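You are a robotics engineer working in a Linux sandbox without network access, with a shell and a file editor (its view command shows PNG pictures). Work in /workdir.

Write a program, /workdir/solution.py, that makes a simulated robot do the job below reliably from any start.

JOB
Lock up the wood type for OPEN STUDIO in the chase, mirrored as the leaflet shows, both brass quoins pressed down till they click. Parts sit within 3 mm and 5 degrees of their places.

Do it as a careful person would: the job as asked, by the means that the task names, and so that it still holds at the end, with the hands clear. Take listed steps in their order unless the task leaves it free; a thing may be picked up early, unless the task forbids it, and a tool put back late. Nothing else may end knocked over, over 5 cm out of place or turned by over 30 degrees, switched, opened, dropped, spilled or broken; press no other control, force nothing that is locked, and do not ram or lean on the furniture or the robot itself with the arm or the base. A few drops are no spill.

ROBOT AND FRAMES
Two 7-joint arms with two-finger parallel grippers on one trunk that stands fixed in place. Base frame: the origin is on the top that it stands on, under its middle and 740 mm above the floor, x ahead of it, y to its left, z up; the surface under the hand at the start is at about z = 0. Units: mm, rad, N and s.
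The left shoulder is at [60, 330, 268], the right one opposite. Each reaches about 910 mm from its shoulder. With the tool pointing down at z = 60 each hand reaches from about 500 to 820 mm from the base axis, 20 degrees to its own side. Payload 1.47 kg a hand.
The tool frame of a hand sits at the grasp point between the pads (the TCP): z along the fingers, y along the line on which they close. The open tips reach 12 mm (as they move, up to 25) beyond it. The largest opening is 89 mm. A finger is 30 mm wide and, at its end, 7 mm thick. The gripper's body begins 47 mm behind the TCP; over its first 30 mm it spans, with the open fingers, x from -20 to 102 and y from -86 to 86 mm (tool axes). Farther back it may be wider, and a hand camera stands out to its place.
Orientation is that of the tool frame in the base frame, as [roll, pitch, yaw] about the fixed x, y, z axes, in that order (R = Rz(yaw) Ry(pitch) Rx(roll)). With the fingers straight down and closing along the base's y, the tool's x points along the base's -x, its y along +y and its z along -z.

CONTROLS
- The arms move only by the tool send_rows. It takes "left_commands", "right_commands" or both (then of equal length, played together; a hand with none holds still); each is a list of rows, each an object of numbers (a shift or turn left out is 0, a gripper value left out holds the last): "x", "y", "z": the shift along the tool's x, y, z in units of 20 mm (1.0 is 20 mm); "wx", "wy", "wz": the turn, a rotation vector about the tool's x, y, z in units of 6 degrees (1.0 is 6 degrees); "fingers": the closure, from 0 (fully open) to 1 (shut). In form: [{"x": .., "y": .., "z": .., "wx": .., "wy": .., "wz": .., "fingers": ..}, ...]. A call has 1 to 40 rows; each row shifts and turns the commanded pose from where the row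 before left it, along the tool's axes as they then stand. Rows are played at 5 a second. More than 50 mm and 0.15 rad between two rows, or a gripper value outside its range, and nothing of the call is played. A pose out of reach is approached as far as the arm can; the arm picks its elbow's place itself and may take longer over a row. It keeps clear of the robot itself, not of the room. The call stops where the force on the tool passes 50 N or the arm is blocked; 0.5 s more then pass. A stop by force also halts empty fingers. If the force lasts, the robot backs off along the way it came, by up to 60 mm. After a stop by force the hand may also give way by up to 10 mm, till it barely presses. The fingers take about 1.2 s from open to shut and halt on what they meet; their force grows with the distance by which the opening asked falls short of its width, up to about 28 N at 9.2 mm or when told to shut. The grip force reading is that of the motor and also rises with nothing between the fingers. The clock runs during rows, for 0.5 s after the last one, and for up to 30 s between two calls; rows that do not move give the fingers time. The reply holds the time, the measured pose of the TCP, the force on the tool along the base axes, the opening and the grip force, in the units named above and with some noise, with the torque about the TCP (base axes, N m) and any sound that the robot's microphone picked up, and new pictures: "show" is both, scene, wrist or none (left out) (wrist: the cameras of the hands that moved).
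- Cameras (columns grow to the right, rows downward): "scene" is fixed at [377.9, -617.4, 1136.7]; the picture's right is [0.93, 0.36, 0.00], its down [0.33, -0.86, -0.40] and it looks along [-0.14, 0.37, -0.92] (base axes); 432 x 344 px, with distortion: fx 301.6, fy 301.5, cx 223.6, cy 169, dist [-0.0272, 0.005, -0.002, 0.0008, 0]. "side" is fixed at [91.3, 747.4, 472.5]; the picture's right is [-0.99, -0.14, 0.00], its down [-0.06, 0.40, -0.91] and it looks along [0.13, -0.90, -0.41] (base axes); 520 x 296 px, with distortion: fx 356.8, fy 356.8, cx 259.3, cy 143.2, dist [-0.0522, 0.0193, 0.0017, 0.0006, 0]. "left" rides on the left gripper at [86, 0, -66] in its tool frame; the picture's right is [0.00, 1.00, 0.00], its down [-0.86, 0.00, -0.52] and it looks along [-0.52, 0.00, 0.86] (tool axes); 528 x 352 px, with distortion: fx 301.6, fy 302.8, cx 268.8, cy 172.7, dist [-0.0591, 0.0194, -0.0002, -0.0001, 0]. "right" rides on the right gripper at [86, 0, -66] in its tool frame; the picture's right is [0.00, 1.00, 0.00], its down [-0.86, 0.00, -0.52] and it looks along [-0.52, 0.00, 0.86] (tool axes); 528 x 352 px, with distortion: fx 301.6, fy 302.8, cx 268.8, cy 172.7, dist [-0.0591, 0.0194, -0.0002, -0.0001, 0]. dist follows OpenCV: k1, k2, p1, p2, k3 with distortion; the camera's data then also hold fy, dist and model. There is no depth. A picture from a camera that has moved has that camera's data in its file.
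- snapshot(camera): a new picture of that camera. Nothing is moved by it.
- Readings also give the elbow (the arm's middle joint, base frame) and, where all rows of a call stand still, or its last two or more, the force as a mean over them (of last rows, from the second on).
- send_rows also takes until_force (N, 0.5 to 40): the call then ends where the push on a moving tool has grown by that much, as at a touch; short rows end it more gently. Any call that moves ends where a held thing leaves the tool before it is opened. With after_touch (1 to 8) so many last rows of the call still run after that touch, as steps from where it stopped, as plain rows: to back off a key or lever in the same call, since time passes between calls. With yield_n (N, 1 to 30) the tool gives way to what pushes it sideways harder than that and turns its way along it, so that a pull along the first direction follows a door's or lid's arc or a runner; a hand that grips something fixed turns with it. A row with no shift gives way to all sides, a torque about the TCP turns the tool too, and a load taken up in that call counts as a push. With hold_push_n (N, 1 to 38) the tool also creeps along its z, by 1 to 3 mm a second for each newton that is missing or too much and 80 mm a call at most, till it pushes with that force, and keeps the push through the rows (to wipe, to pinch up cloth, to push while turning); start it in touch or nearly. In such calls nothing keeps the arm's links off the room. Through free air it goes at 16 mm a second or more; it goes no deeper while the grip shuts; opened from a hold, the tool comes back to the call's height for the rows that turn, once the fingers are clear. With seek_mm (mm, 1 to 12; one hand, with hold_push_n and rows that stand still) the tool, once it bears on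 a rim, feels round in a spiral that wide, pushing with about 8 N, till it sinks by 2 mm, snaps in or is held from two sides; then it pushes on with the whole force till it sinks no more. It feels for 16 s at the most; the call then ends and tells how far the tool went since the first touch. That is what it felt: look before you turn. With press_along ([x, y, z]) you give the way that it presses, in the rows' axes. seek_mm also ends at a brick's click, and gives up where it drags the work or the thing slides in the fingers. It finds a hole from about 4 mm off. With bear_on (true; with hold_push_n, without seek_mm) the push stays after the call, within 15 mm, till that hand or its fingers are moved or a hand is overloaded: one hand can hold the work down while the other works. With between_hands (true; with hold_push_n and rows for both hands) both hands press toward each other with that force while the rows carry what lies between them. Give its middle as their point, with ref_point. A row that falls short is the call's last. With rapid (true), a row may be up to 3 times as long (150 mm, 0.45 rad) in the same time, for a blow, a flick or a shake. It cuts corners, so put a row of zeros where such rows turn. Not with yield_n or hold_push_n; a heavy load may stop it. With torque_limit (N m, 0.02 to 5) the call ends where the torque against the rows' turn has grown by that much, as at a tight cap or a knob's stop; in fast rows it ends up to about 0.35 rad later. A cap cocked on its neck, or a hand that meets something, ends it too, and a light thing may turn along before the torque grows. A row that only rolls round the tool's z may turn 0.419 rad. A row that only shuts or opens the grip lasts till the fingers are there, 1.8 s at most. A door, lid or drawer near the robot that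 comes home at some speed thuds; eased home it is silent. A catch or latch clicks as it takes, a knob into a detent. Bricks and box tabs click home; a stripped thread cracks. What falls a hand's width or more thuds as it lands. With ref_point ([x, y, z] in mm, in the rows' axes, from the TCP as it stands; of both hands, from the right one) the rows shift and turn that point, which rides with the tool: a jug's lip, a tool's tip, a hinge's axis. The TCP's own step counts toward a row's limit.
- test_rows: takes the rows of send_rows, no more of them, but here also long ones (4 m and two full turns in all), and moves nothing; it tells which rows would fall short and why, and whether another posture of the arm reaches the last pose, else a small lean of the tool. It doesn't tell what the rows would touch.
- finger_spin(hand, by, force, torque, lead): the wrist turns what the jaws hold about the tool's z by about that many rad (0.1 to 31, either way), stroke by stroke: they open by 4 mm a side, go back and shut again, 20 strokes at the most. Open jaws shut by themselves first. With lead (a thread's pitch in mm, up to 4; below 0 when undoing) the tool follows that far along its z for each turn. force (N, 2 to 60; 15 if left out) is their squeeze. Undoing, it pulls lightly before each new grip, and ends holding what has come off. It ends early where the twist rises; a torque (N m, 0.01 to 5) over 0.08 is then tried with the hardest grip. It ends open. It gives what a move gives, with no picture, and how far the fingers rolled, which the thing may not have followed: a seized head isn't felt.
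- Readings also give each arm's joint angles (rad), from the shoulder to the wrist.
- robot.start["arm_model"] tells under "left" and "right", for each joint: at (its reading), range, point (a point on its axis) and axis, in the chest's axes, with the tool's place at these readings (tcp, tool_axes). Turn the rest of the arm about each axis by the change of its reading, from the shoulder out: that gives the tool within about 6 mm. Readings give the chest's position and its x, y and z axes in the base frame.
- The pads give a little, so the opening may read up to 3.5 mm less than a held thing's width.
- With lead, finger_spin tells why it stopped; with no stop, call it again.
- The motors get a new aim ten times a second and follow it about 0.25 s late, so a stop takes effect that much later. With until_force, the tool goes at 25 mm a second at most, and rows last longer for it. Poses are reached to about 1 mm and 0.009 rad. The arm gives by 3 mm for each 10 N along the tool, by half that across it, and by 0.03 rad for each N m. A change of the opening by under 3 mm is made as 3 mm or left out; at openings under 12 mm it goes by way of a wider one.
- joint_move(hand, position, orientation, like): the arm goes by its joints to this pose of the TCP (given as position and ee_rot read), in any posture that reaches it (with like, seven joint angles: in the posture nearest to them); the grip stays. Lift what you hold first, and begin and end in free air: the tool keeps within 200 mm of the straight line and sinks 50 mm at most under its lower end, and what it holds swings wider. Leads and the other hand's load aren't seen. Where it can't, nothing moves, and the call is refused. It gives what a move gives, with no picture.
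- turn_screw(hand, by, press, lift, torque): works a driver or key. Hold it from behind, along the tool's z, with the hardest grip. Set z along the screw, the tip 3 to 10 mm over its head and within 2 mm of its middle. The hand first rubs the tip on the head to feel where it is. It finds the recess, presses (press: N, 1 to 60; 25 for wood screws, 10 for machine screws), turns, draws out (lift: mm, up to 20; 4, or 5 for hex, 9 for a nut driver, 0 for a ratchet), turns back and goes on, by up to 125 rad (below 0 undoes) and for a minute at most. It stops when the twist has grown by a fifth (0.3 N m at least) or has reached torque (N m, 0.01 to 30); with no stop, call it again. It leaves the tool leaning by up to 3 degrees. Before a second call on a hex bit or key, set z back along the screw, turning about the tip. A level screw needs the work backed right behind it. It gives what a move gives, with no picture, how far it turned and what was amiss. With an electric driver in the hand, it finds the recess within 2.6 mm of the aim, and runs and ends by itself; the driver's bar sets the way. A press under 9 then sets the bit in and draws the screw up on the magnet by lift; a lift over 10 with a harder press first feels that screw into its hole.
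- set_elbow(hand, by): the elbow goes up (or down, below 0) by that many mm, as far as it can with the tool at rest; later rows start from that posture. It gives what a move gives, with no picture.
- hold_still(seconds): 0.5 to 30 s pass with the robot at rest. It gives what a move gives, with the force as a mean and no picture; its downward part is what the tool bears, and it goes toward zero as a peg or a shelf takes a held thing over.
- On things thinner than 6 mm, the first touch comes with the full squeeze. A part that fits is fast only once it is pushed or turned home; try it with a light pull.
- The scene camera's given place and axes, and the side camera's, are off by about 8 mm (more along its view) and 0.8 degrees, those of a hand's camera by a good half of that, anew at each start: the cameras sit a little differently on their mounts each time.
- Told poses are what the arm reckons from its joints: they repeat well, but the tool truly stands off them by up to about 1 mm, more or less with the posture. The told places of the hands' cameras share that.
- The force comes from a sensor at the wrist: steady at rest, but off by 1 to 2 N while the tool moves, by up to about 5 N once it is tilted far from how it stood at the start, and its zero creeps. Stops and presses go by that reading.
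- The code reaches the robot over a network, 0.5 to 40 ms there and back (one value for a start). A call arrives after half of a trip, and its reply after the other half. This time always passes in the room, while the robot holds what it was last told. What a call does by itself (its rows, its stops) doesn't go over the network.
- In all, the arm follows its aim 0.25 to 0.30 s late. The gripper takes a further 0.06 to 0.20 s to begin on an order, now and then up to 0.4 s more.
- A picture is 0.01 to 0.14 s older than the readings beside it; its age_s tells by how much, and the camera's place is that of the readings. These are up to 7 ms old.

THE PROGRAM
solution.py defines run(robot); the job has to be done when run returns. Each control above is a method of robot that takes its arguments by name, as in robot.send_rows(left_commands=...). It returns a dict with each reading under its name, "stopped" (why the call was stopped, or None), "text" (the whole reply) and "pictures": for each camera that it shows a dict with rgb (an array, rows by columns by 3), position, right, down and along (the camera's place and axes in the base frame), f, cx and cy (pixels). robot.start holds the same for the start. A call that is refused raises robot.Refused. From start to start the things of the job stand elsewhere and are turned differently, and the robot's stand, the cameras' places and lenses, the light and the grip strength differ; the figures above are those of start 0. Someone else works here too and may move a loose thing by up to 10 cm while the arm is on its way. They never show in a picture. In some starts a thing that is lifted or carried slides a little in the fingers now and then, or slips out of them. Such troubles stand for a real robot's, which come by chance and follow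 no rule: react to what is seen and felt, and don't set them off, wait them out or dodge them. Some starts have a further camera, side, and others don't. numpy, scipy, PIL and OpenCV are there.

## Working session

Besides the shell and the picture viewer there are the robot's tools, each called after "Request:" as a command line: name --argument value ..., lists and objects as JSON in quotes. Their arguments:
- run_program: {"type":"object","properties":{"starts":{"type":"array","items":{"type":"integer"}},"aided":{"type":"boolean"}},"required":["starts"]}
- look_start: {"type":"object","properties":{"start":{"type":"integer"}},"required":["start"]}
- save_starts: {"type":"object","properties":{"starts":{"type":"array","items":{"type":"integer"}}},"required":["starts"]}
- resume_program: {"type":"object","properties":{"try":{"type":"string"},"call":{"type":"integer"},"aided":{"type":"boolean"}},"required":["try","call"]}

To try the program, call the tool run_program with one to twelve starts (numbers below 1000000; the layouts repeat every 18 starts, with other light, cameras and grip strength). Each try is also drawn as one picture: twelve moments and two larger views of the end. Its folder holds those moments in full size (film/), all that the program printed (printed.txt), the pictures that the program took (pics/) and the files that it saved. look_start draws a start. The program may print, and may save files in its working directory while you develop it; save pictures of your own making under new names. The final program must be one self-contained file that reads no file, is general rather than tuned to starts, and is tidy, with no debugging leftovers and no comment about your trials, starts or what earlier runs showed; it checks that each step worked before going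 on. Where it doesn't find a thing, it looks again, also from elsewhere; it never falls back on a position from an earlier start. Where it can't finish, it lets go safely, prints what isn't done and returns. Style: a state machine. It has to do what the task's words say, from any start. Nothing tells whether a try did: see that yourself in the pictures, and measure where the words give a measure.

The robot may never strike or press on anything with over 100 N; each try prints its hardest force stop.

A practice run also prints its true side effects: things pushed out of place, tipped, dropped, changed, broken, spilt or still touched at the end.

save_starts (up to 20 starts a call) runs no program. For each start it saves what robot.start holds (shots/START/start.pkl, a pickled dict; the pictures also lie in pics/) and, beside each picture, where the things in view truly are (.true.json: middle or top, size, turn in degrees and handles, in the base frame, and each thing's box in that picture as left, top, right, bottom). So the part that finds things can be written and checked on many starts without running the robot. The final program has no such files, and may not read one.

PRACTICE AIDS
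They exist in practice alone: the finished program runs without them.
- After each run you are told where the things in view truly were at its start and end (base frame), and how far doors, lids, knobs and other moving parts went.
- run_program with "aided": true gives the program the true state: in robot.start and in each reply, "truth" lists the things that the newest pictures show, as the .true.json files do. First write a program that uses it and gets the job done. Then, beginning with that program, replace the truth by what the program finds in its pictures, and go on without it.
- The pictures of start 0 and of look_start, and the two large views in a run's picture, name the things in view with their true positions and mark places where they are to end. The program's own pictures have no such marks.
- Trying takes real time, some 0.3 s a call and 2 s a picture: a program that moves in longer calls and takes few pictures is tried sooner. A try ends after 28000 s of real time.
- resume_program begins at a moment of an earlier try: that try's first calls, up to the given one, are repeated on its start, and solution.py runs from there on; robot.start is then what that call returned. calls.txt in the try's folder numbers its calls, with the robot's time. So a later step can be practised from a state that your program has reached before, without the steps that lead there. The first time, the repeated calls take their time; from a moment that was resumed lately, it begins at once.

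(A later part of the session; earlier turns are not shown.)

```bash
cd /workdir && cat build.sh && wc -l src/*.py dev.py dry.py && cat src/a_geometry.py src/b_models.py
```

```text
#!/bin/bash
# build.sh [dev [stop [run call]]]
cd /workdir
python3 - "$@" <<'P'
import sys,glob,pickle,base64
text='\n\n\n'.join(open(f).read().strip('\n') for f in sorted(glob.glob('src/*.py')))+'\n'
open('lib.py','w').write(text)
res='None'
if len(sys.argv)>4:
    snaps=pickle.load(open(glob.glob('runs/%03d_start%s'%(int(sys.argv[3].partition(':')[0]),sys.argv[3].partition(':')[2] or '*'))[0]+'/snaps.pkl','rb')); n=int(sys.argv[4])
    if n not in snaps: print('have',sorted(snaps)); sys.exit(1)
    res=repr((n,base64.b64encode(snaps[n]).decode()))
if len(sys.argv)>1: text+=open('dev.py').read().replace('__STOP__',sys.argv[2] if len(sys.argv)>2 else '0').replace('__RESUME__',res)
open('solution.py','w').write(text)
compile(text,'solution.py','exec')
P
   149 src/a_geometry.py
   200 src/b_models.py
   163 src/c_vision.py
   252 src/d_finding.py
   233 src/e_arm.py
   194 src/f_bench.py
   371 src/g_plans.py
   495 src/h_job.py
   107 dev.py
    67 dry.py
  2231 total
"""Lock up the wood type for OPEN STUDIO in the chase, as the leaflet shows it.

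Lengths are in mm and angles in degrees unless a name says otherwise. A pose is a 4 x 4 matrix.
"""
import copy
import itertools
from dataclasses import dataclass
from enum import Enum
from functools import lru_cache

import cv2
import numpy as np
from scipy.optimize import least_squares
from scipy.spatial.transform import Rotation

# ------------------------------------------------------------------------------------ geometry

X, Y, Z = np.eye(3)


def unit(v):
    return v / np.maximum(np.linalg.norm(v, axis=-1, keepdims=True), 1e-9)


def wrap(angle):
    return (angle + 180.0) % 360.0 - 180.0


def frame(rotation=np.eye(3), position=(0, 0, 0)):
    pose = np.eye(4)
    pose[:3, :3], pose[:3, 3] = rotation, position
    return pose


def shift(x=0.0, y=0.0, z=0.0):
    return frame(position=(x, y, z))


def turn(axis, angle):
    return frame(cv2.Rodrigues(np.radians(angle) * np.asarray(axis, float))[0])


def twist(step):
    """The pose of a shift and a rotation vector (rad)."""
    return frame(cv2.Rodrigues(np.array(step[3:], float))[0], step[:3])


def inverse(pose):
    return frame(pose[:3, :3].T, -pose[:3, :3].T @ pose[:3, 3])


def apply(pose, points):
    """The points as a pose, or each of several poses, places them."""
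    points = np.asarray(points, float)
    if pose.ndim == 3:
        return points @ pose[:, :3, :3].transpose(0, 2, 1) + pose[:, None, :3, 3]
    return points @ pose[:3, :3].T + pose[:3, 3]


def moved(pose, offset):
    return frame(pose[:3, :3], pose[:3, 3] + offset)


def rotation_between(a, b):
    """The rotation vector (rad, in the axes of pose a) that turns a into b."""
    return Rotation.from_matrix(a[:3, :3].T @ b[:3, :3]).as_rotvec()


def angle_between(a, b):
    return np.degrees(np.arccos(np.clip((np.sum(a[:3, :3] * b[:3, :3]) - 1) / 2, -1, 1)))


def distance(a, b):
    return np.linalg.norm(a[:3, 3] - b[:3, 3])


def blend(a, b, share):
    return moved(a @ twist(np.r_[0, 0, 0, share * rotation_between(a, b)]), share * (b[:3, 3] - a[:3, 3]))


def heading(vector):
    return np.degrees(np.arctan2(vector[..., 1], vector[..., 0]))


def direction(angle):
    return np.array([np.cos(np.radians(angle)), np.sin(np.radians(angle)), 0.0])


@dataclass
class Box:
    pose: np.ndarray
    half: np.ndarray

    @staticmethod
    def between(low, high, pose=np.eye(4)):
        low, high = np.array(low, float), np.array(high, float)
        return Box(pose @ shift(*(low + high) / 2), np.abs(high - low) / 2)

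    def placed(self, pose):
        return Box(pose @ self.pose, self.half)

    def corners(self):
        return apply(self.pose, np.array(list(itertools.product((-1, 1), repeat=3))) * self.half)

    def bounds(self):
        extent = np.abs(self.pose[:3, :3]) @ self.half
        return self.pose[:3, 3] - extent, self.pose[:3, 3] + extent

    def surface(self, spacing):
        ticks = [np.linspace(-h, h, int(np.ceil(2 * h / spacing)) + 1) for h in self.half]
        grid = np.stack(np.meshgrid(*ticks), -1).reshape(-1, 3)
        return apply(self.pose, grid[(np.abs(grid) > self.half - 1e-6).any(1)])

    def gap(self, points):
        """The signed distance of each point from the box."""
        over = np.abs((points - self.pose[:3, 3]) @ self.pose[:3, :3]) - self.half
        return np.linalg.norm(np.maximum(over, 0), axis=-1) + np.minimum(over.max(-1), 0)

    def hides(self, points, eye):
        """Whether the box stands between the eye and each point."""
        start = (points - self.pose[:3, 3]) @ self.pose[:3, :3]
        way = (eye - points) @ self.pose[:3, :3] + 1e-9
        a, b = (-self.half - start) / way, (self.half - start) / way
        return np.maximum(np.minimum(a, b).max(-1), 0.003) < np.minimum(np.maximum(a, b).min(-1), 1)



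class Column(Box):
    """An upright cylinder that stands on the table."""

    def __init__(self, foot, radius, height):
        super().__init__(shift(foot[0], foot[1], height / 2), np.array([radius, radius, height / 2]))

    def gap(self, points):
        local = points - self.pose[:3, 3]
        return np.maximum(np.linalg.norm(local[..., :2], axis=-1) - self.half[0], np.abs(local[..., 2]) - self.half[2])


def clearance(points, obstacles, enough=25.0):
    """The least gap between the points and the obstacles, up to `enough`."""
    points = points.reshape(-1, 3)
    low, high, least = points.min(0), points.max(0), enough
    for obstacle in obstacles:
        start, end = obstacle.bounds()
        if (start - least < high).all() and (end + least > low).all():
            near = points[((points > start - abs(least)) & (points < end + abs(least))).all(1)]
            least = min(least, obstacle.gap(near).min(initial=enough))
    return least

# ------------------------------------------------------------------------------------ what things look like

WARM, COLD, RED, DARK, LIGHT = range(5)
# For each kind of edge: the mix of log colours that is greater inside it than outside.
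POLARITY = np.array([[1, 0, -1], [-1, 0, 1], [1, -1, 0], [0, -1, 0], [0, 1, 0]], float)


@dataclass
class Edges:
    """Points along edges, with the normals of the two faces that meet there."""
    point: np.ndarray
    tangent: np.ndarray
    first: np.ndarray
    second: np.ndarray
    style: np.ndarray
    crease: np.ndarray

    @staticmethod
    def join(pieces):
        return Edges(*(np.concatenate(column) for column in zip(*(vars(e).values() for e in pieces))))

    @staticmethod
    def line(a, b, first, second, style, spacing, crease=False):
        a, b = np.array(a, float), np.array(b, float)
        count = max(1, int(round(np.linalg.norm(b - a) / spacing)))
        point = a + (b - a) * ((np.arange(count) + 0.5) / count)[:, None]
        return Edges(point, *(np.tile(v, (count, 1)) for v in (unit(b - a), first, second)),
                     np.full(count, style), np.full(count, crease))

    @staticmethod
    def prism(ring, low, high, style, spacing, crease=False):
        """The edges of an upright prism; its matter lies to the left of the ring's way round."""
        ring = np.c_[ring, np.zeros(len(ring))]
        ahead = np.roll(ring, -1, 0)
        sides = np.cross(unit(ahead - ring), Z)
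        pieces = []
        for a, b, side, before in zip(ring, ahead, sides, np.roll(sides, 1, 0)):
            pieces.append(Edges.line(a + high * Z, b + high * Z, Z, side, style, spacing, crease))
            pieces.append(Edges.line(a + low * Z, b + low * Z, side, -Z, style, spacing, crease))
            if crease:
                pieces.append(Edges.line(a + low * Z, a + high * Z, before, side, style, spacing, crease))
        return Edges.join(pieces)

    def placed(self, pose):
        rotation = pose[:3, :3].T
        return Edges(apply(pose, self.point), self.tangent @ rotation, self.first @ rotation,
                     self.second @ rotation, self.style, self.crease)

    def only(self, keep):
        return Edges(*(column[keep] for column in vars(self).values()))


def rectangle(x0, y0, x1, y1):
    return np.array([(x0, y0), (x1, y0), (x1, y1), (x0, y1)], float)


def rounded(*corners):
    """A ring through corners given as (x, y) or (x, y, radius)."""
    points, ring = np.array([corner[:2] for corner in corners], float), []
    for corner, before, at, after in zip(corners, np.roll(points, 1, 0), points, np.roll(points, -1, 0)):
        radius = corner[2] if len(corner) > 2 else 0
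        for t in np.linspace(0, np.pi / 2, 2 + int(radius / 2)) if radius else [0]:
            point = at + radius * (unit(before - at) * (1 - np.sin(t)) + unit(after - at) * (1 - np.cos(t)))
            if not ring or min(np.linalg.norm(point - ring[k]) for k in (0, -1)) > 0.8:
                ring.append(point)
    return np.array(ring)


def with_half_turn(*corners):
    """The ring made of these corners and their half turn about the middle."""
    return rounded(*corners, *((-c[0], -c[1], *c[2:]) for c in corners))


# The raised, mirrored faces of the type, with y toward the top of the letter.
GLYPHS = {
    'star': [np.array([(4.6 if k % 2 else 9.8) * direction(90 + 30 * k)[:2] for k in range(12)])],
    'O': [with_half_turn((13.1, -22.4, 13), (13.1, 22.4, 13)), with_half_turn((6.3, 16, 6.2), (6.3, -16, 6.2))],
    'P': [rounded((4.8, -22.4), (11.7, -22.4), (11.7, 22.4), (-11.7, 22.4, 13), (-11.7, -6.2, 13), (4.8, -6.2)),
          rounded((4.8, 0.2), (-4.9, 0.2, 6), (-4.9, 16, 6), (4.8, 16))],
    'E': [rounded((-10.5, -22.4), (10.5, -22.4), (10.5, 22.4), (-10.5, 22.4), (-10.5, 16), (3.8, 16), (3.8, 3.1),
                  (-7.2, 3.1), (-7.2, -3.1), (3.8, -3.1), (3.8, -16), (-10.5, -16))],
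    'N': [with_half_turn((-14.1, -22.4), (-6.5, -22.4), (7.3, 7.3), (7.3, -22.4), (14.1, -22.4))],
    'S': [with_half_turn((-11.9, -22.4, 11.8), (11.9, -22.4, 11.8), (11.9, -8), (5.5, -8), (5.5, -16, 5.4),
                         (-5.5, -16, 5.4), (-5.5, -3.9, 5.5), (11.9, -2.3, 11.5))],
    'T': [rounded((-3.4, -22.4), (3.4, -22.4), (3.4, 16), (11.2, 16), (11.2, 22.4), (-11.2, 22.4), (-11.2, 16),
                  (-3.4, 16))],
    'U': [rounded((-13.6, -22.4, 13.5), (13.6, -22.4, 13.5), (13.6, 22.4), (6.8, 22.4), (6.8, -16, 6.7),
                  (-6.8, -16, 6.7), (-6.8, 22.4), (-13.6, 22.4))],
    'D': [rounded((-12.6, -22.4, 13), (12.6, -22.4), (12.6, 22.4), (-12.6, 22.4, 13)),
          rounded((5.8, -16), (-5.8, -16, 7), (-5.8, 16, 7), (5.8, 16))],
    'I': [rectangle(-3.4, -22.4, 3.4, 22.4)],
}
RELIEF = 3.0


class Kind:
    """A sort of part. Its frame lies in its middle: x across it, y along it, z up as it stands in the chase."""

    def __init__(self, name, stuff, size, reversible=True, taper=None):
        self.name, self.stuff, self.size = name, stuff, np.array(size, float)
        self.glyph = GLYPHS.get(name, [])
        x, y, z = self.size / 2
        self.box = Box(np.eye(4), self.size / 2)
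        top = z - RELIEF if self.glyph else z
        self.body = Box.between((-x, -y, -z), (x, y, top))
        section = rectangle(-x, -z, x, top)
        if taper:
            inset, rise = taper
            section = np.array([(inset - x, -z), (x - inset, -z), (x, rise - z), (x, z), (-x, z), (-x, rise - z)])
        near, far = (np.array([(a, end, b) for a, b in section]) for end in (-y, y))
        self.corners = np.r_[near, far]
        self.faces = [near, far[::-1]] + [np.array([near[k], near[k - 1], far[k - 1], far[k]]) for k in range(len(near))]
        self.core = Box(self.body.pose, self.body.half - 2).surface(6)
        style = RED if stuff == 'dark' else WARM
        self.edges = Edges.join([Edges.prism(section, -y, y, style, 2.5 + y / 40, True).placed(turn(X, 90))] +
                                [Edges.prism(ring, top, z, RED if name == 'star' else COLD, 2.5)
                                 for ring in self.glyph])
        self.face = np.zeros((4 * int(size[1]), 4 * int(size[0])), np.uint8)
        cv2.fillPoly(self.face, [np.int32((ring + (x, y)) * 4) for ring in self.glyph], 1)
        rolls = [0] if self.glyph or taper else [0, 180] if x != z else [0, 90, 180, 270]
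        self.alike = [turn(Z, yaw) @ turn(Y, roll) for yaw in ([0, 180] if reversible else [0]) for roll in rolls]
        self.rests = []
        for rest in [turn(Y, roll) for roll in (0, 90, -90, 180)] + [turn(X, a) for a in (90, -90) if y < 30]:
            if not any((rest @ same)[2] @ known[2] > 0.5 for known in self.rests for same in self.alike):
                self.rests.append(rest)

    def extent(self, pose):
        """The part's size along the axes in which the pose is given."""
        return np.abs(pose[:3, :3]) @ self.size

    def nearest_alike(self, pose, other):
        """Of the poses that look like this one, the nearest to the other."""
        return min((pose @ same for same in self.alike), key=lambda option: angle_between(option, other))

    def upright(self, pose):
        return max((pose @ same)[2, 2] for same in self.alike) > 0.8

    def unhidden(self, pose, eye):
        """Which edge points the part itself leaves in sight."""
        points, eye = self.edges.point, apply(inverse(pose), eye)
        if not self.glyph:
            return np.ones(len(points), bool)
        seen = ~Box(self.body.pose, self.body.half - 0.2).hides(points, eye)
        top = self.size[2] / 2
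        if eye[2] > top + 10:
            crossing = points + (eye - points) * ((top - points[:, 2]) / (eye[2] - points[:, 2]))[:, None]
            column, row = np.int32(4 * (crossing + self.size / 2)[:, :2]).T
            within = (column >= 0) & (column < self.face.shape[1]) & (row >= 0) & (row < self.face.shape[0])
            within &= (points[:, 2] < top - 1) & (self.edges.style == WARM)
            seen[within] &= self.face[row[within], column[within]] == 0
        return seen


BLOCK_LENGTH, BLOCK_HEIGHT = 50.0, 23.0
BLOCKS = {name: Kind(name, 'wood', (width, BLOCK_LENGTH, BLOCK_HEIGHT), reversible=name not in 'PETUD')
          for name, width in dict(star=21.6, O=30, P=27, E=25, N=32, S=28, T=26, U=31, D=29, I=13).items()}
REGLET = Kind('reglet', 'wood', (12, 158, 18))
LONG_BAR = Kind('long bar', 'dark', (18, 158, 18))
SHORT_BAR = Kind('short bar', 'dark', (18, 112, 18))
LONG_QUOIN = Kind('long quoin', 'brass', (16, 56, 22), taper=(2, 7))
SHORT_QUOIN = Kind('short quoin', 'brass', (16, 40, 22), taper=(2, 7))
KINDS = [*BLOCKS.values(), REGLET, LONG_BAR, SHORT_BAR, LONG_QUOIN, SHORT_QUOIN]

# The chase's frame: x to the right and y toward the red head bar, as the leaflet draws it,
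# with the origin on the stone, in the inner corner where the type is packed.
WIDTH, DEPTH, WALL, WALL_HEIGHT = 192.5, 147.0, 16.0, 14.0
STONE_HEIGHT, RIM = 20.0, (22.0, 26.0)
LUG = 5.0
LUGS = [Box.between((x - 2.5, -DEPTH, 0), (x + 2.5, LUG - DEPTH, WALL_HEIGHT)) for x in (-48, -110)]
LUGS += [Box.between((-WIDTH, y - 2.5, 0), (LUG - WIDTH, y + 2.5, WALL_HEIGHT)) for y in (-33, -79)]
WALLS = [Box.between((-WIDTH - WALL, 0, 0), (WALL, WALL, WALL_HEIGHT)),
         Box.between((-WIDTH - WALL, -DEPTH - WALL, 0), (WALL, -DEPTH, WALL_HEIGHT)),
         Box.between((0, -DEPTH, 0), (WALL, 0, WALL_HEIGHT)),
         Box.between((-WIDTH - WALL, -DEPTH, 0), (-WIDTH, 0, WALL_HEIGHT))]
STONE = Box.between((-WIDTH - WALL - RIM[0], -DEPTH - WALL - RIM[1], -STONE_HEIGHT), (WALL + RIM[0], WALL + RIM[1], 0))
CHASE_MIDDLE = np.array([-WIDTH / 2, -DEPTH / 2, 0])


def chase_edges():
    pieces = [Edges.prism(rectangle(-WIDTH - WALL, -DEPTH - WALL, WALL, WALL), 0, WALL_HEIGHT, DARK, 6),
              Edges.prism(rectangle(-WIDTH, -DEPTH, 0, 0)[::-1], 0, WALL_HEIGHT, DARK, 6)]
    for x in (-WIDTH, 0):
        outward = np.sign(x + 1) * 1e-3 * X - Z
        pieces.append(Edges.line((x, 2, WALL_HEIGHT), (x, WALL - 2, WALL_HEIGHT), Z, outward, RED, 3))
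    circle = np.array([4.2 * direction(a)[:2] for a in range(0, 360, 45)])
    for centre in rectangle(-WIDTH - WALL / 2, -DEPTH - WALL / 2, WALL / 2, WALL / 2):
        pieces.append(Edges.prism(circle + centre, WALL_HEIGHT, WALL_HEIGHT + 0.4, LIGHT, 6))
    edges = Edges.join(pieces)
    return edges.only(np.min([lug.gap(edges.point) for lug in LUGS], 0) > 4)


CHASE_EDGES = chase_edges()

# The leaflet's frame: on the table at the middle of its foot, x pointing away from its reader.
SHEET_WIDTH, SHEET_LENGTH = 420.0, 297.0
SHEET_PLANE = shift(z=5) @ turn(Y, -59.7)
SHEET = Box.between((0, -SHEET_WIDTH / 2, -6), (SHEET_LENGTH, SHEET_WIDTH / 2, 0), SHEET_PLANE)
SHEET_EDGES = Edges.prism(rectangle(0, -SHEET_WIDTH / 2, SHEET_LENGTH, SHEET_WIDTH / 2), -0.5, 0, LIGHT, 10)
SHEET_EDGES = SHEET_EDGES.placed(SHEET_PLANE)
```

```bash
cd /workdir && cat src/c_vision.py src/d_finding.py
```

```text
# ------------------------------------------------------------------------------------ pictures

def ramp(value, low, high):
    return np.clip((value - low) / (high - low), 0, 1)


class View:
    """A picture, the pose of its camera, and the boxes that stand in its way."""

    def __init__(self, picture, pose=None, screens=()):
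        axes = np.array([picture['right'], picture['down'], picture['along']], float).T
        self.pose = frame(Rotation.from_matrix(axes).as_matrix(), picture['position']) if pose is None else pose
        self.screens = list(screens)
        self.focal = np.array([picture['f'], picture.get('fy', picture['f'])], float)
        self.centre = np.array([picture['cx'], picture['cy']], float)
        self.lens = np.array(picture.get('dist', np.zeros(5)), float)
        self.rgb = cv2.GaussianBlur(np.asarray(picture['rgb'], np.float32), (0, 0), 0.7)
        self.size = np.array(self.rgb.shape[1::-1])
        chroma = -np.diff(np.log(self.rgb + 8), axis=2)
        grey = (np.abs(chroma.sum(2)) < 0.22) & (self.rgb[..., 1] > 45)
        self.chroma = chroma - (np.median(chroma[grey], 0) if grey.any() else 0)
        self.red = ramp(self.chroma[..., 0] - self.chroma[..., 1], 0.25, 0.4)
        self.warm = ramp(self.chroma.sum(2), 0.1, 0.3) * (1 - self.red)

    @property
    def eye(self):
        return self.pose[:3, 3]

    def grain(self, point):
        """The size of a pixel at that point."""
        return np.linalg.norm(point - self.eye, axis=-1) / self.focal[0]

    def project(self, points):
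        local = (points - self.eye) @ self.pose[:3, :3]
        flat = np.clip(local[..., :2] / np.maximum(local[..., 2:], 1.0), -3, 3)
        x, y = flat[..., 0], flat[..., 1]
        k1, k2, p1, p2, k3 = self.lens
        r2 = np.minimum(x * x + y * y, 2.0)
        radial = 1 + r2 * (k1 + r2 * (k2 + r2 * k3))
        bent = np.stack([x * radial + 2 * p1 * x * y + p2 * (r2 + 2 * x * x),
                         y * radial + 2 * p2 * x * y + p1 * (r2 + 2 * y * y)], -1)
        return np.where(local[..., 2:] > 1.0, bent * self.focal + self.centre, -1e3)

    def rays(self, pixels):
        matrix = np.array([[self.focal[0], 0, self.centre[0]], [0, self.focal[1], self.centre[1]], [0, 0, 1]])
        flat = cv2.undistortPoints(np.array(pixels, float).reshape(-1, 1, 2), matrix, self.lens).reshape(-1, 2)
        return np.c_[flat, np.ones(len(flat))] @ self.pose[:3, :3].T

    def at_height(self, pixels, height):
        rays = self.rays(pixels)
        return self.eye + rays * ((height - self.eye[2]) / np.minimum(rays[:, 2], -1e-3))[:, None]

    def inside(self, pixels, border=3):
        return ((pixels > border) & (pixels < self.size - 1 - border)).all(-1)

    def shows(self, points, screens=(), border=3):
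        seen = self.inside(self.project(points), border)
        for screen in itertools.chain(self.screens, screens):
            seen &= ~screen.hides(points, self.eye)
        return seen

    def sample(self, pixels, image=None):
        pixels = pixels.astype(np.float32)
        return cv2.remap(self.rgb if image is None else image, pixels[..., 0], pixels[..., 1],
                         cv2.INTER_LINEAR, borderMode=cv2.BORDER_REPLICATE)

    def paint(self, image, rings, value, origin=0.0, scale=1):
        """Fills rings of 3-D points into an image that begins at the pixel `origin`."""
        cv2.fillPoly(image, [np.int32(16 * ((self.project(ring) - origin + 0.5) * scale - 0.5)) for ring in rings],
                     value, shift=4)

    def paint_solid(self, image, corners, value, origin=0.0, scale=1):
        if (((corners - self.eye) @ self.pose[:3, 2]) > 5).all():
            hull = cv2.convexHull(np.float32(self.project(corners)), returnPoints=False)
            self.paint(image, [corners[hull[:, 0]]], value, origin, scale)

    def covered(self, boxes, border=0):
        """The pixels that the boxes and the view's own screens take up."""
        mask = np.zeros(self.size[::-1], np.uint8)
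        for box in itertools.chain(self.screens, boxes):
            self.paint_solid(mask, box.corners(), 1)
        return cv2.dilate(mask, np.ones((2 * border + 1,) * 2, np.uint8)) > 0

    def visible_edges(self, edges, screens=()):
        """The edges in sight, and which of them are outlines rather than creases."""
        toward = unit(self.eye - edges.point)
        first, second = (edges.first * toward).sum(1), (edges.second * toward).sum(1)
        outline = (first > 0) != (second > 0)
        keep = outline | (edges.crease & (np.minimum(first, second) > 0.12))
        keep[keep] = self.shows(edges.point[keep], screens)
        return edges.only(keep), outline[keep]

    def find_edges(self, edges, outline, reach):
        """For each edge point: its pixel, outward normal, the offset to the best edge found, and its strength."""
        pixel = self.project(edges.point)
        along = unit(self.project(edges.point + 0.5 * edges.tangent) - pixel)
        normal = along[:, ::-1] * (1, -1)
        outward = self.project(edges.point + unit(edges.first + edges.second)) - pixel
        normal *= np.where((normal * outward).sum(1) < 0, -1, 1)[:, None]
        steps = np.arange(-np.ceil(2 * reach) - 2, np.ceil(2 * reach) + 2.1, 0.5)
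        line = pixel[:, None] + steps[:, None] * normal[:, None]
        profile = sum(self.sample(line + k * along[:, None]) for k in (-0.8, 0, 0.8)) / 3
        change = profile[:, 4:-2] - profile[:, 2:-4]
        inner, outer = profile[:, :-6], profile[:, 6:]
        grey = change.mean(2, keepdims=True)
        slope = np.sqrt(grey[..., 0] ** 2 + 3 * ((change - grey) ** 2).sum(2))
        level = 25 + 0.5 * (inner + outer).mean(2)
        sense = (np.log((inner + 8) / (outer + 8)) * POLARITY[edges.style][:, None]).sum(2)
        gate = np.where(outline[:, None], np.clip(0.45 + 7 * sense, 0.1, 1), 0.8)
        strength = gate * np.tanh(np.maximum(slope - 1.2, 0) / level / 0.09)
        offsets = steps[3:-3]
        peak = (slope >= np.roll(slope, 1, 1)) & (slope > np.roll(slope, -1, 1))
        peak[:, [0, -1]] = False
        best = np.argmax(peak * strength * np.exp(-0.5 * (offsets / reach) ** 2), 1)
        row = np.arange(len(best))
        before, at, after = (slope[row, best + k] for k in (-1, 0, 1))
        fine = np.clip(0.25 * (after - before) / np.maximum(2 * at - before - after, 1e-3), -0.3, 0.3)
        return pixel, normal, offsets[best] + fine, (peak * strength)[row, best]


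FLAT = np.array([30, 30, 1e-3, 1e-5, 1e-5, 0.5])
LOOSE = np.array([30, 30, 8, 0.01, 0.01, 0.5])
FREE = np.array([30, 30, 30, 0.5, 0.5, 0.5])
IN_JAWS = np.array([3, 0.7, 3, 0.01, 0.1, 0.01])


def fit_pose(views, edges, pose, spread, reaches=(3, 2, 1.5, 1, 1), screens=(), axes=np.eye(4), sieve=None):
    """Moves a model onto the edges in the pictures.

    `spread` says how far it may shift and turn (rad) along the given axes. Returns the pose, the
    share of its edges that the pictures bear out, and how many edge points were in sight.
    """
    pivot = frame(axes[:3, :3], apply(pose, edges.point.mean(0)))
    start, total, support, count = inverse(pivot) @ pose, np.zeros(6), 0.0, 0
    for reach in reaches:
        placed = edges.placed(pose)
        rows, offsets, strengths, weights = [], [], [], []
        for view in views:
            seen, outline = view.visible_edges(placed.only(sieve(pose, view.eye)) if sieve else placed, screens)
            if not len(outline):
                continue
            pixel, normal, offset, strength = view.find_edges(seen, outline, reach)
            pull = np.stack([((view.project(seen.point + 0.2 * axis) - pixel) * normal).sum(1) / 0.2
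                             for axis in pivot[:3, :3].T], 1)
            lever = (seen.point - pivot[:3, 3]) @ pivot[:3, :3] - total[:3]
            rows.append(np.c_[pull, np.cross(lever, pull)])
            offsets.append(offset)
            strengths.append(strength)
            weights.append(np.where(outline, 1.0, 0.5))
        count = sum(map(len, offsets))
        if count < 8:
            return pose, 0.0, count
        rows, offsets, strengths, weights = map(np.concatenate, (rows, offsets, strengths, weights))
        step = np.zeros(6)
        for scale in (reach, 0.6 * reach, 0.4 * reach, 0.4 * reach):
            weight = weights * strengths / (1 + ((offsets - rows @ step) / scale) ** 2) / 0.8 ** 2
            step = np.linalg.solve(rows.T @ (rows * weight[:, None]) + np.diag(spread ** -2.0),
                                   rows.T @ (weight * offsets) - total / spread ** 2)
        total += step
        pose = pivot @ twist(total) @ start
        support = np.average(strengths * np.exp(-0.5 * ((offsets - rows @ step) / 0.8) ** 2), weights=weights)
    return pose, support, count

# ------------------------------------------------------------------------------------ finding things

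TABLE = Box.between((-60, -740, -40), (790, 740, 0))
SURE, LIKELY, UNLIKE = 0.8, 0.7, 0.5    # scores of a match
HUES = dict(dark=(10, 34), wood=(37, 56), brass=(44, 90))


@dataclass(eq=False)
class Part:
    """A part as last seen. `score` says how well it matched, `grain` is that picture's mm per pixel."""
    kind: Kind
    pose: np.ndarray
    score: float = 0.0
    grain: float = 9.0

    @property
    def middle(self):
        return self.pose[:3, 3]

    @property
    def box(self):
        return self.kind.box.placed(self.pose)

    @property
    def body(self):
        return self.kind.body.placed(self.pose)


def window_round(view, box, border):
    """The first pixel and the one past the last of the picture's piece that holds the box."""
    pixels = view.project(box.corners())
    return (np.clip(np.int32(pixels.min(0)) - border, 0, view.size),
            np.clip(np.int32(pixels.max(0)) + border + 1, 0, view.size))


def drawing(view, kind, pose, low, high):
    """The part drawn into a piece of the picture: a layer each for ground, letter face, letter flanks and sides."""
    eye = apply(inverse(pose), view.eye)
    faces = [face for face in kind.faces if np.cross(face[1] - face[0], face[2] - face[1]) @ (eye - face[0]) > 0]
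    labels = np.zeros(3 * (high - low)[::-1], np.uint8)
    for label, face in enumerate(faces, 3):
        view.paint(labels, [apply(pose, face)], label, low, 3)
    body, facing = labels > 0, eye[2] > kind.size[2] / 2
    for depth in np.linspace(RELIEF, 0, 4) if kind.glyph else ():
        rings = [apply(pose, np.c_[ring, np.full(len(ring), kind.size[2] / 2 - depth)]) for ring in kind.glyph]
        relief = np.zeros_like(labels)
        view.paint(relief, rings, 1, low, 3)
        labels[(relief > 0) & (facing | ~body)] = 1 if facing and depth == 0 else 2
    return np.stack([cv2.resize(np.uint8(labels == label) * 255, tuple(high - low), interpolation=cv2.INTER_AREA)
                     for label in range(3 + len(faces))], -1) / np.float32(255)


def likeness(view, kind, pose, screens=()):
    """How much of the picture round this pose the part's faces explain, each with one colour, from 0 to 1."""
    low, high = window_round(view, kind.box.placed(pose), 5)
    if (high - low < 12).any():
        return 0.0
    layers = drawing(view, kind, pose, low, high)
    outline = layers[..., 0] < 0.5
    use = cv2.dilate(np.uint8(outline), np.ones((9, 9))) > 0
    core = apply(pose, kind.core)
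    for screen in itertools.chain(view.screens, screens):
        mask = np.zeros(use.shape, np.uint8)
        view.paint_solid(mask, screen.corners(), 1, low)
        if mask.any():
            use &= (cv2.dilate(mask, np.ones((3, 3))) == 0) | (outline & ~screen.hides(core, view.eye).any())
    if (use & outline).sum() < 60:
        return 0.0
    window = np.s_[low[1]:high[1], low[0]:high[0]]
    rgb, chromas = view.rgb[window][use], view.chroma[window][use]
    total = unexplained = 0.0
    for blur, seen in ((1.0, rgb.mean(1, keepdims=True)), (1.4, 1.5 * np.diff(rgb, axis=1))):
        drawn = cv2.GaussianBlur(layers, (0, 0), blur)[use]
        ridge = 0.05 * np.eye(drawn.shape[1])
        seen = seen - seen.mean(0)
        unexplained += ((seen - drawn @ np.linalg.solve(drawn.T @ drawn + ridge, drawn.T @ seen)) ** 2).sum()
        total += (seen ** 2).sum() + 9 * len(seen)
    matter = drawn[:, 3:].sum(1) ** 4
    chroma = matter @ chromas / max(matter.sum(), 1e-6)
    least, most = HUES[kind.stuff]
    off_hue = max(least - heading(chroma), heading(chroma) - most)
    fitting = ramp(chroma.sum(), 0.08, 0.2) * (1 - 0.4 * ramp(off_hue, 0, 10))
    if kind.glyph and drawn[:, 1].max() > 0.7:
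        ink = drawn[:, 1] ** 4 @ chromas / (drawn[:, 1] ** 4).sum()
        fitting *= 0.6 + 0.4 * ramp(ink[0] - chroma[0] if kind.name == 'star' else (chroma - ink).sum(), 0, 0.08)
    return fitting * (1 - unexplained / total)


def match(views, kind, pose, spread, reaches, screens=(), axes=np.eye(4)):
    """Fits a part to the pictures from a pose near the true one."""
    pose, support, count = fit_pose(views, kind.edges, pose, spread, reaches, screens, axes, kind.unhidden)
    look = np.mean([likeness(view, kind, pose, screens) for view in views])
    grain = min(view.grain(pose[:3, 3]) for view in views)
    return Part(kind, pose, 0.7 * look + 0.3 * support if count >= 20 else 0.0, grain)


def match_held(view, tool, load, behind):
    """Finds a part in the jaws, which let it slide along the pads and turn about the closing line."""
    kind, open_view = load.kind, copy.copy(view)
    open_view.screens = []
    low, high = window_round(view, Box(tool @ shift(*load.middle), kind.extent(load.pose) / 2 + (14, 0, 12)), 3)
    window = np.s_[low[1]:high[1], low[0]:high[0]]
    reward = np.where(open_view.covered(behind, 2)[window], 0.3, 1.0)

    def evidence(pose, warm=None):
        """How far the colours within the part's outline speak for it; at best, if none are given."""
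        layers = drawing(view, kind, pose, low, high)
        matter, letter = layers[..., 3:].sum(2), layers[..., 1:3].sum(2)
        if warm is None:
            return (reward * matter + 0.4 * letter).sum() + 1
        stain = warm * (kind.name != 'star')
        return (matter * (reward * warm - (1 - warm)) + letter * (0.4 - 1.4 * stain)).sum()

    def fit(change, reaches):
        pose, support, count = fit_pose([open_view], kind.edges, tool @ change @ load.pose, IN_JAWS, reaches,
                                        axes=tool, sieve=kind.unhidden)
        share = evidence(pose, view.warm[window]) / max(expected, evidence(pose))
        pose = inverse(tool) @ pose
        doubt = 0.005 * distance(pose, load.pose) + 0.004 * angle_between(pose, load.pose)
        return Part(kind, pose, 0.7 * share + 0.3 * support - doubt if count >= 20 else 0.0, view.grain(tool[:3, 3]))

    expected = evidence(tool @ load.pose)
    best = fit(np.eye(4), (3, 2, 1.5, 1, 1))
    for z, x, angle in itertools.product((0, 4, 8), (0, 5, -5), (0, 12, -12, 28, -28)):
        if best.score < SURE:
            best = max(best, fit(shift(x, 0, z) @ turn(Y, angle), (6, 4, 3, 2, 1.5, 1)), key=lambda part: part.score)
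    return best


def footprints(view, ground, ignored, screens, step=1.5):
    """Rectangles (pose, width, length) of the wood or brass things that stand on a level, and if each is seen whole."""
    rim = view.at_height(rectangle(0, 0, *view.size), ground)[:, :2]
    low = np.maximum(np.maximum(rim.min(0), view.eye[:2] - 500), TABLE.corners().min(0)[:2])
    high = np.minimum(np.minimum(rim.max(0), view.eye[:2] + 500), TABLE.corners().max(0)[:2])
    if (high - low < 20).any():
        return []
    grid = np.stack(np.meshgrid(*(np.arange(a, b, step) for a, b in zip(low, high)), [ground]), -1)[:, :, 0]
    warm = np.float32(view.warm * ~ignored)
    blind = np.float32(view.covered(screens))
    disc = cv2.getStructuringElement(cv2.MORPH_ELLIPSE, (7, 7))
    standing, unseen = np.ones(grid.shape[:2], np.uint8), np.zeros(grid.shape[:2], np.uint8)
    for height in (1, 8, 15):
        pixels = view.project(grid + height * Z)
        out = ~view.inside(pixels, 1) | (view.sample(pixels, blind) > 0.5)
        standing &= cv2.morphologyEx(np.uint8((view.sample(pixels, warm) > 0.4) & ~out), cv2.MORPH_CLOSE, disc)
        unseen |= out
    unseen = cv2.dilate(unseen, disc)
    count, labels, stats, _ = cv2.connectedComponentsWithStats(standing)
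    found = []
    for label in np.flatnonzero(stats[1:, cv2.CC_STAT_AREA] * step ** 2 > 170) + 1:
        cells = labels == label
        centre, (width, length), angle = cv2.minAreaRect(np.float32(grid[cells][:, :2]))
        if width > length:
            width, length, angle = length, width, angle + 90
        halo = 4 * view.grain(np.array([*centre, ground])) - step
        found.append((shift(*centre, ground) @ turn(Z, angle), width - halo, length - halo, not unseen[cells].any()))
    return found


def identify(view, footprint, width, length, fallen=(), screens=()):
    """The parts that could stand on this footprint, the best match first. Kinds in `fallen` may lie any way up."""
    reach = max(2.5, 4 / view.grain(footprint[:3, 3]))
    options = []
    for kind in KINDS:
        for rest in kind.rests if kind in fallen else kind.rests[:1 if kind.glyph else 2]:
            tried = []
            for yaw in (0, 90, 180, 270):
                lie = turn(Z, yaw) @ rest
                across, along, height = kind.extent(lie)
                if abs(width - across) < 10 and abs(length - along) < 12 and \
                        all(angle_between(kind.nearest_alike(lie, other), other) > 1 for other in tried):
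                    tried.append(lie)
                    options.append(match([view], kind, footprint @ shift(z=height / 2) @ lie, FLAT,
                                         (reach, 2, 1.2), screens))
    return sorted(options, key=lambda part: -part.score)


def find_chase(views):
    """The chase's rough pose from its red head bar, or None."""
    best, pose = 0.0, None
    for view in views:
        count, labels, stats, _ = cv2.connectedComponentsWithStats(np.uint8((view.red > 0.9) & (view.rgb[..., 0] > 70)))
        for label in np.flatnonzero(stats[1:, cv2.CC_STAT_AREA] > 40) + 1:
            points = view.at_height(np.argwhere(labels == label)[:, ::-1], STONE_HEIGHT + WALL_HEIGHT)
            centre, (width, length), angle = cv2.minAreaRect(np.float32(points[:, :2]))
            if width > length:
                width, length, angle = length, width, angle + 90
            if abs(length - WIDTH) > 25 or not 8 < width < 40 or TABLE.gap(np.array([*centre, 0])) > 0:
                continue
            for yaw in (angle + 90, angle - 90):
                guess = shift(*centre, STONE_HEIGHT) @ turn(Z, yaw) @ shift(WIDTH / 2, -WALL / 2)
                guess, support, seen = fit_pose([view], CHASE_EDGES, guess, LOOSE, (5, 4, 3, 2, 1.5, 1))
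                worth = (support - 0.35) * seen / np.linalg.norm(view.eye - guess[:3, 3])
                if worth > best:
                    best, pose = worth, shift(*guess[:2, 3], STONE_HEIGHT) @ turn(Z, heading(guess[:2, 0]))
    return pose


def find_leaflet(views, chase):
    """The pose of the leaflet that stands beyond the chase's head, or None."""
    edges = SHEET_EDGES.only(SHEET_EDGES.first[:, 2] > 0.1)
    inner, outer = (edges.point[::2] + k * edges.second[::2] for k in (-5, 9))
    ahead = chase @ shift(-WIDTH / 2, 0, -STONE_HEIGHT) @ turn(Z, 90)
    grid = np.stack(np.meshgrid(np.arange(50, 260, 7), np.arange(-200, 200, 7), [0]), -1).reshape(-1, 1, 3)
    lights = [np.where(view.covered([STONE.placed(chase)], 2), np.nan, np.log(cv2.blur(view.rgb[..., 2], (3, 3)) + 8))
              for view in views]
    best, pose = -np.inf, None
    for yaw in range(-20, 21, 2):
        total = 0
        for view, light in zip(views, lights):
            a, b = (view.project(apply(ahead, grid + apply(turn(Z, yaw), ring))) for ring in (inner, outer))
            contrast = np.nan_to_num(np.clip(view.sample(a, light) - view.sample(b, light), -0.3, 0.3) - 0.1)
            total = total + (contrast * view.inside(a) * view.inside(b)).sum(1)
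        if total.max() > best:
            best, pose = total.max(), ahead @ shift(*grid[total.argmax(), 0]) @ turn(Z, yaw)
    return fit_pose(views, SHEET_EDGES, pose, FLAT, (6, 4, 3, 3))[0] if best > 2 else None


def calibrate(shots, chase):
    """A hand camera's pose on its tool and the chase's pose, from (view, tool pose) pairs that show the chase."""
    sightings = []
    for view, tool in shots:
        guess = find_chase([view])
        guess = chase if guess is None else guess
        walls = [box.placed(guess) for box in WALLS + LUGS]
        pose = fit_pose([view], CHASE_EDGES, guess, LOOSE, (6, 4, 3, 2))[0]
        for reaches in (3, 2, 1.5), (1.5, 1, 1):
            pose, support, count = fit_pose([view], CHASE_EDGES, pose, FREE, reaches, walls)
            walls = [box.placed(pose) for box in WALLS + LUGS]
        edges, outline = view.visible_edges(CHASE_EDGES.placed(pose), walls)
        pixel, normal, offset, strength = view.find_edges(edges, outline, 1.5)
        good = (strength > 0.4) & (np.abs(offset) < 1.2)
        if support > 0.5 and good.sum() > 80:
            sightings.append((view, tool, apply(inverse(pose), edges.point[good]), normal[good],
                              (pixel + normal * offset[:, None])[good]))
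    if len(sightings) < 3:
        return None

    def unpack(x):
        return CAMERA @ twist(x[:6]), chase @ twist([x[6], x[7], 0, 0, 0, x[8]])

    def misfit(x):
        mount, pose = unpack(x)
        slack = x[9:].reshape(-1, 3)
        errors = [x[:3] / 8, x[3:6] / 0.015, x[9:] / 0.25]
        for (view, tool, points, normal, pixel), own in zip(sightings, slack):
            view.pose = moved(tool, own) @ mount
            errors.append(((view.project(apply(pose, points)) - pixel) * normal).sum(1) / 0.7)
        return np.concatenate(errors)

    return unpack(least_squares(misfit, np.zeros(9 + 3 * len(sightings)), loss='soft_l1', x_scale='jac').x)
```

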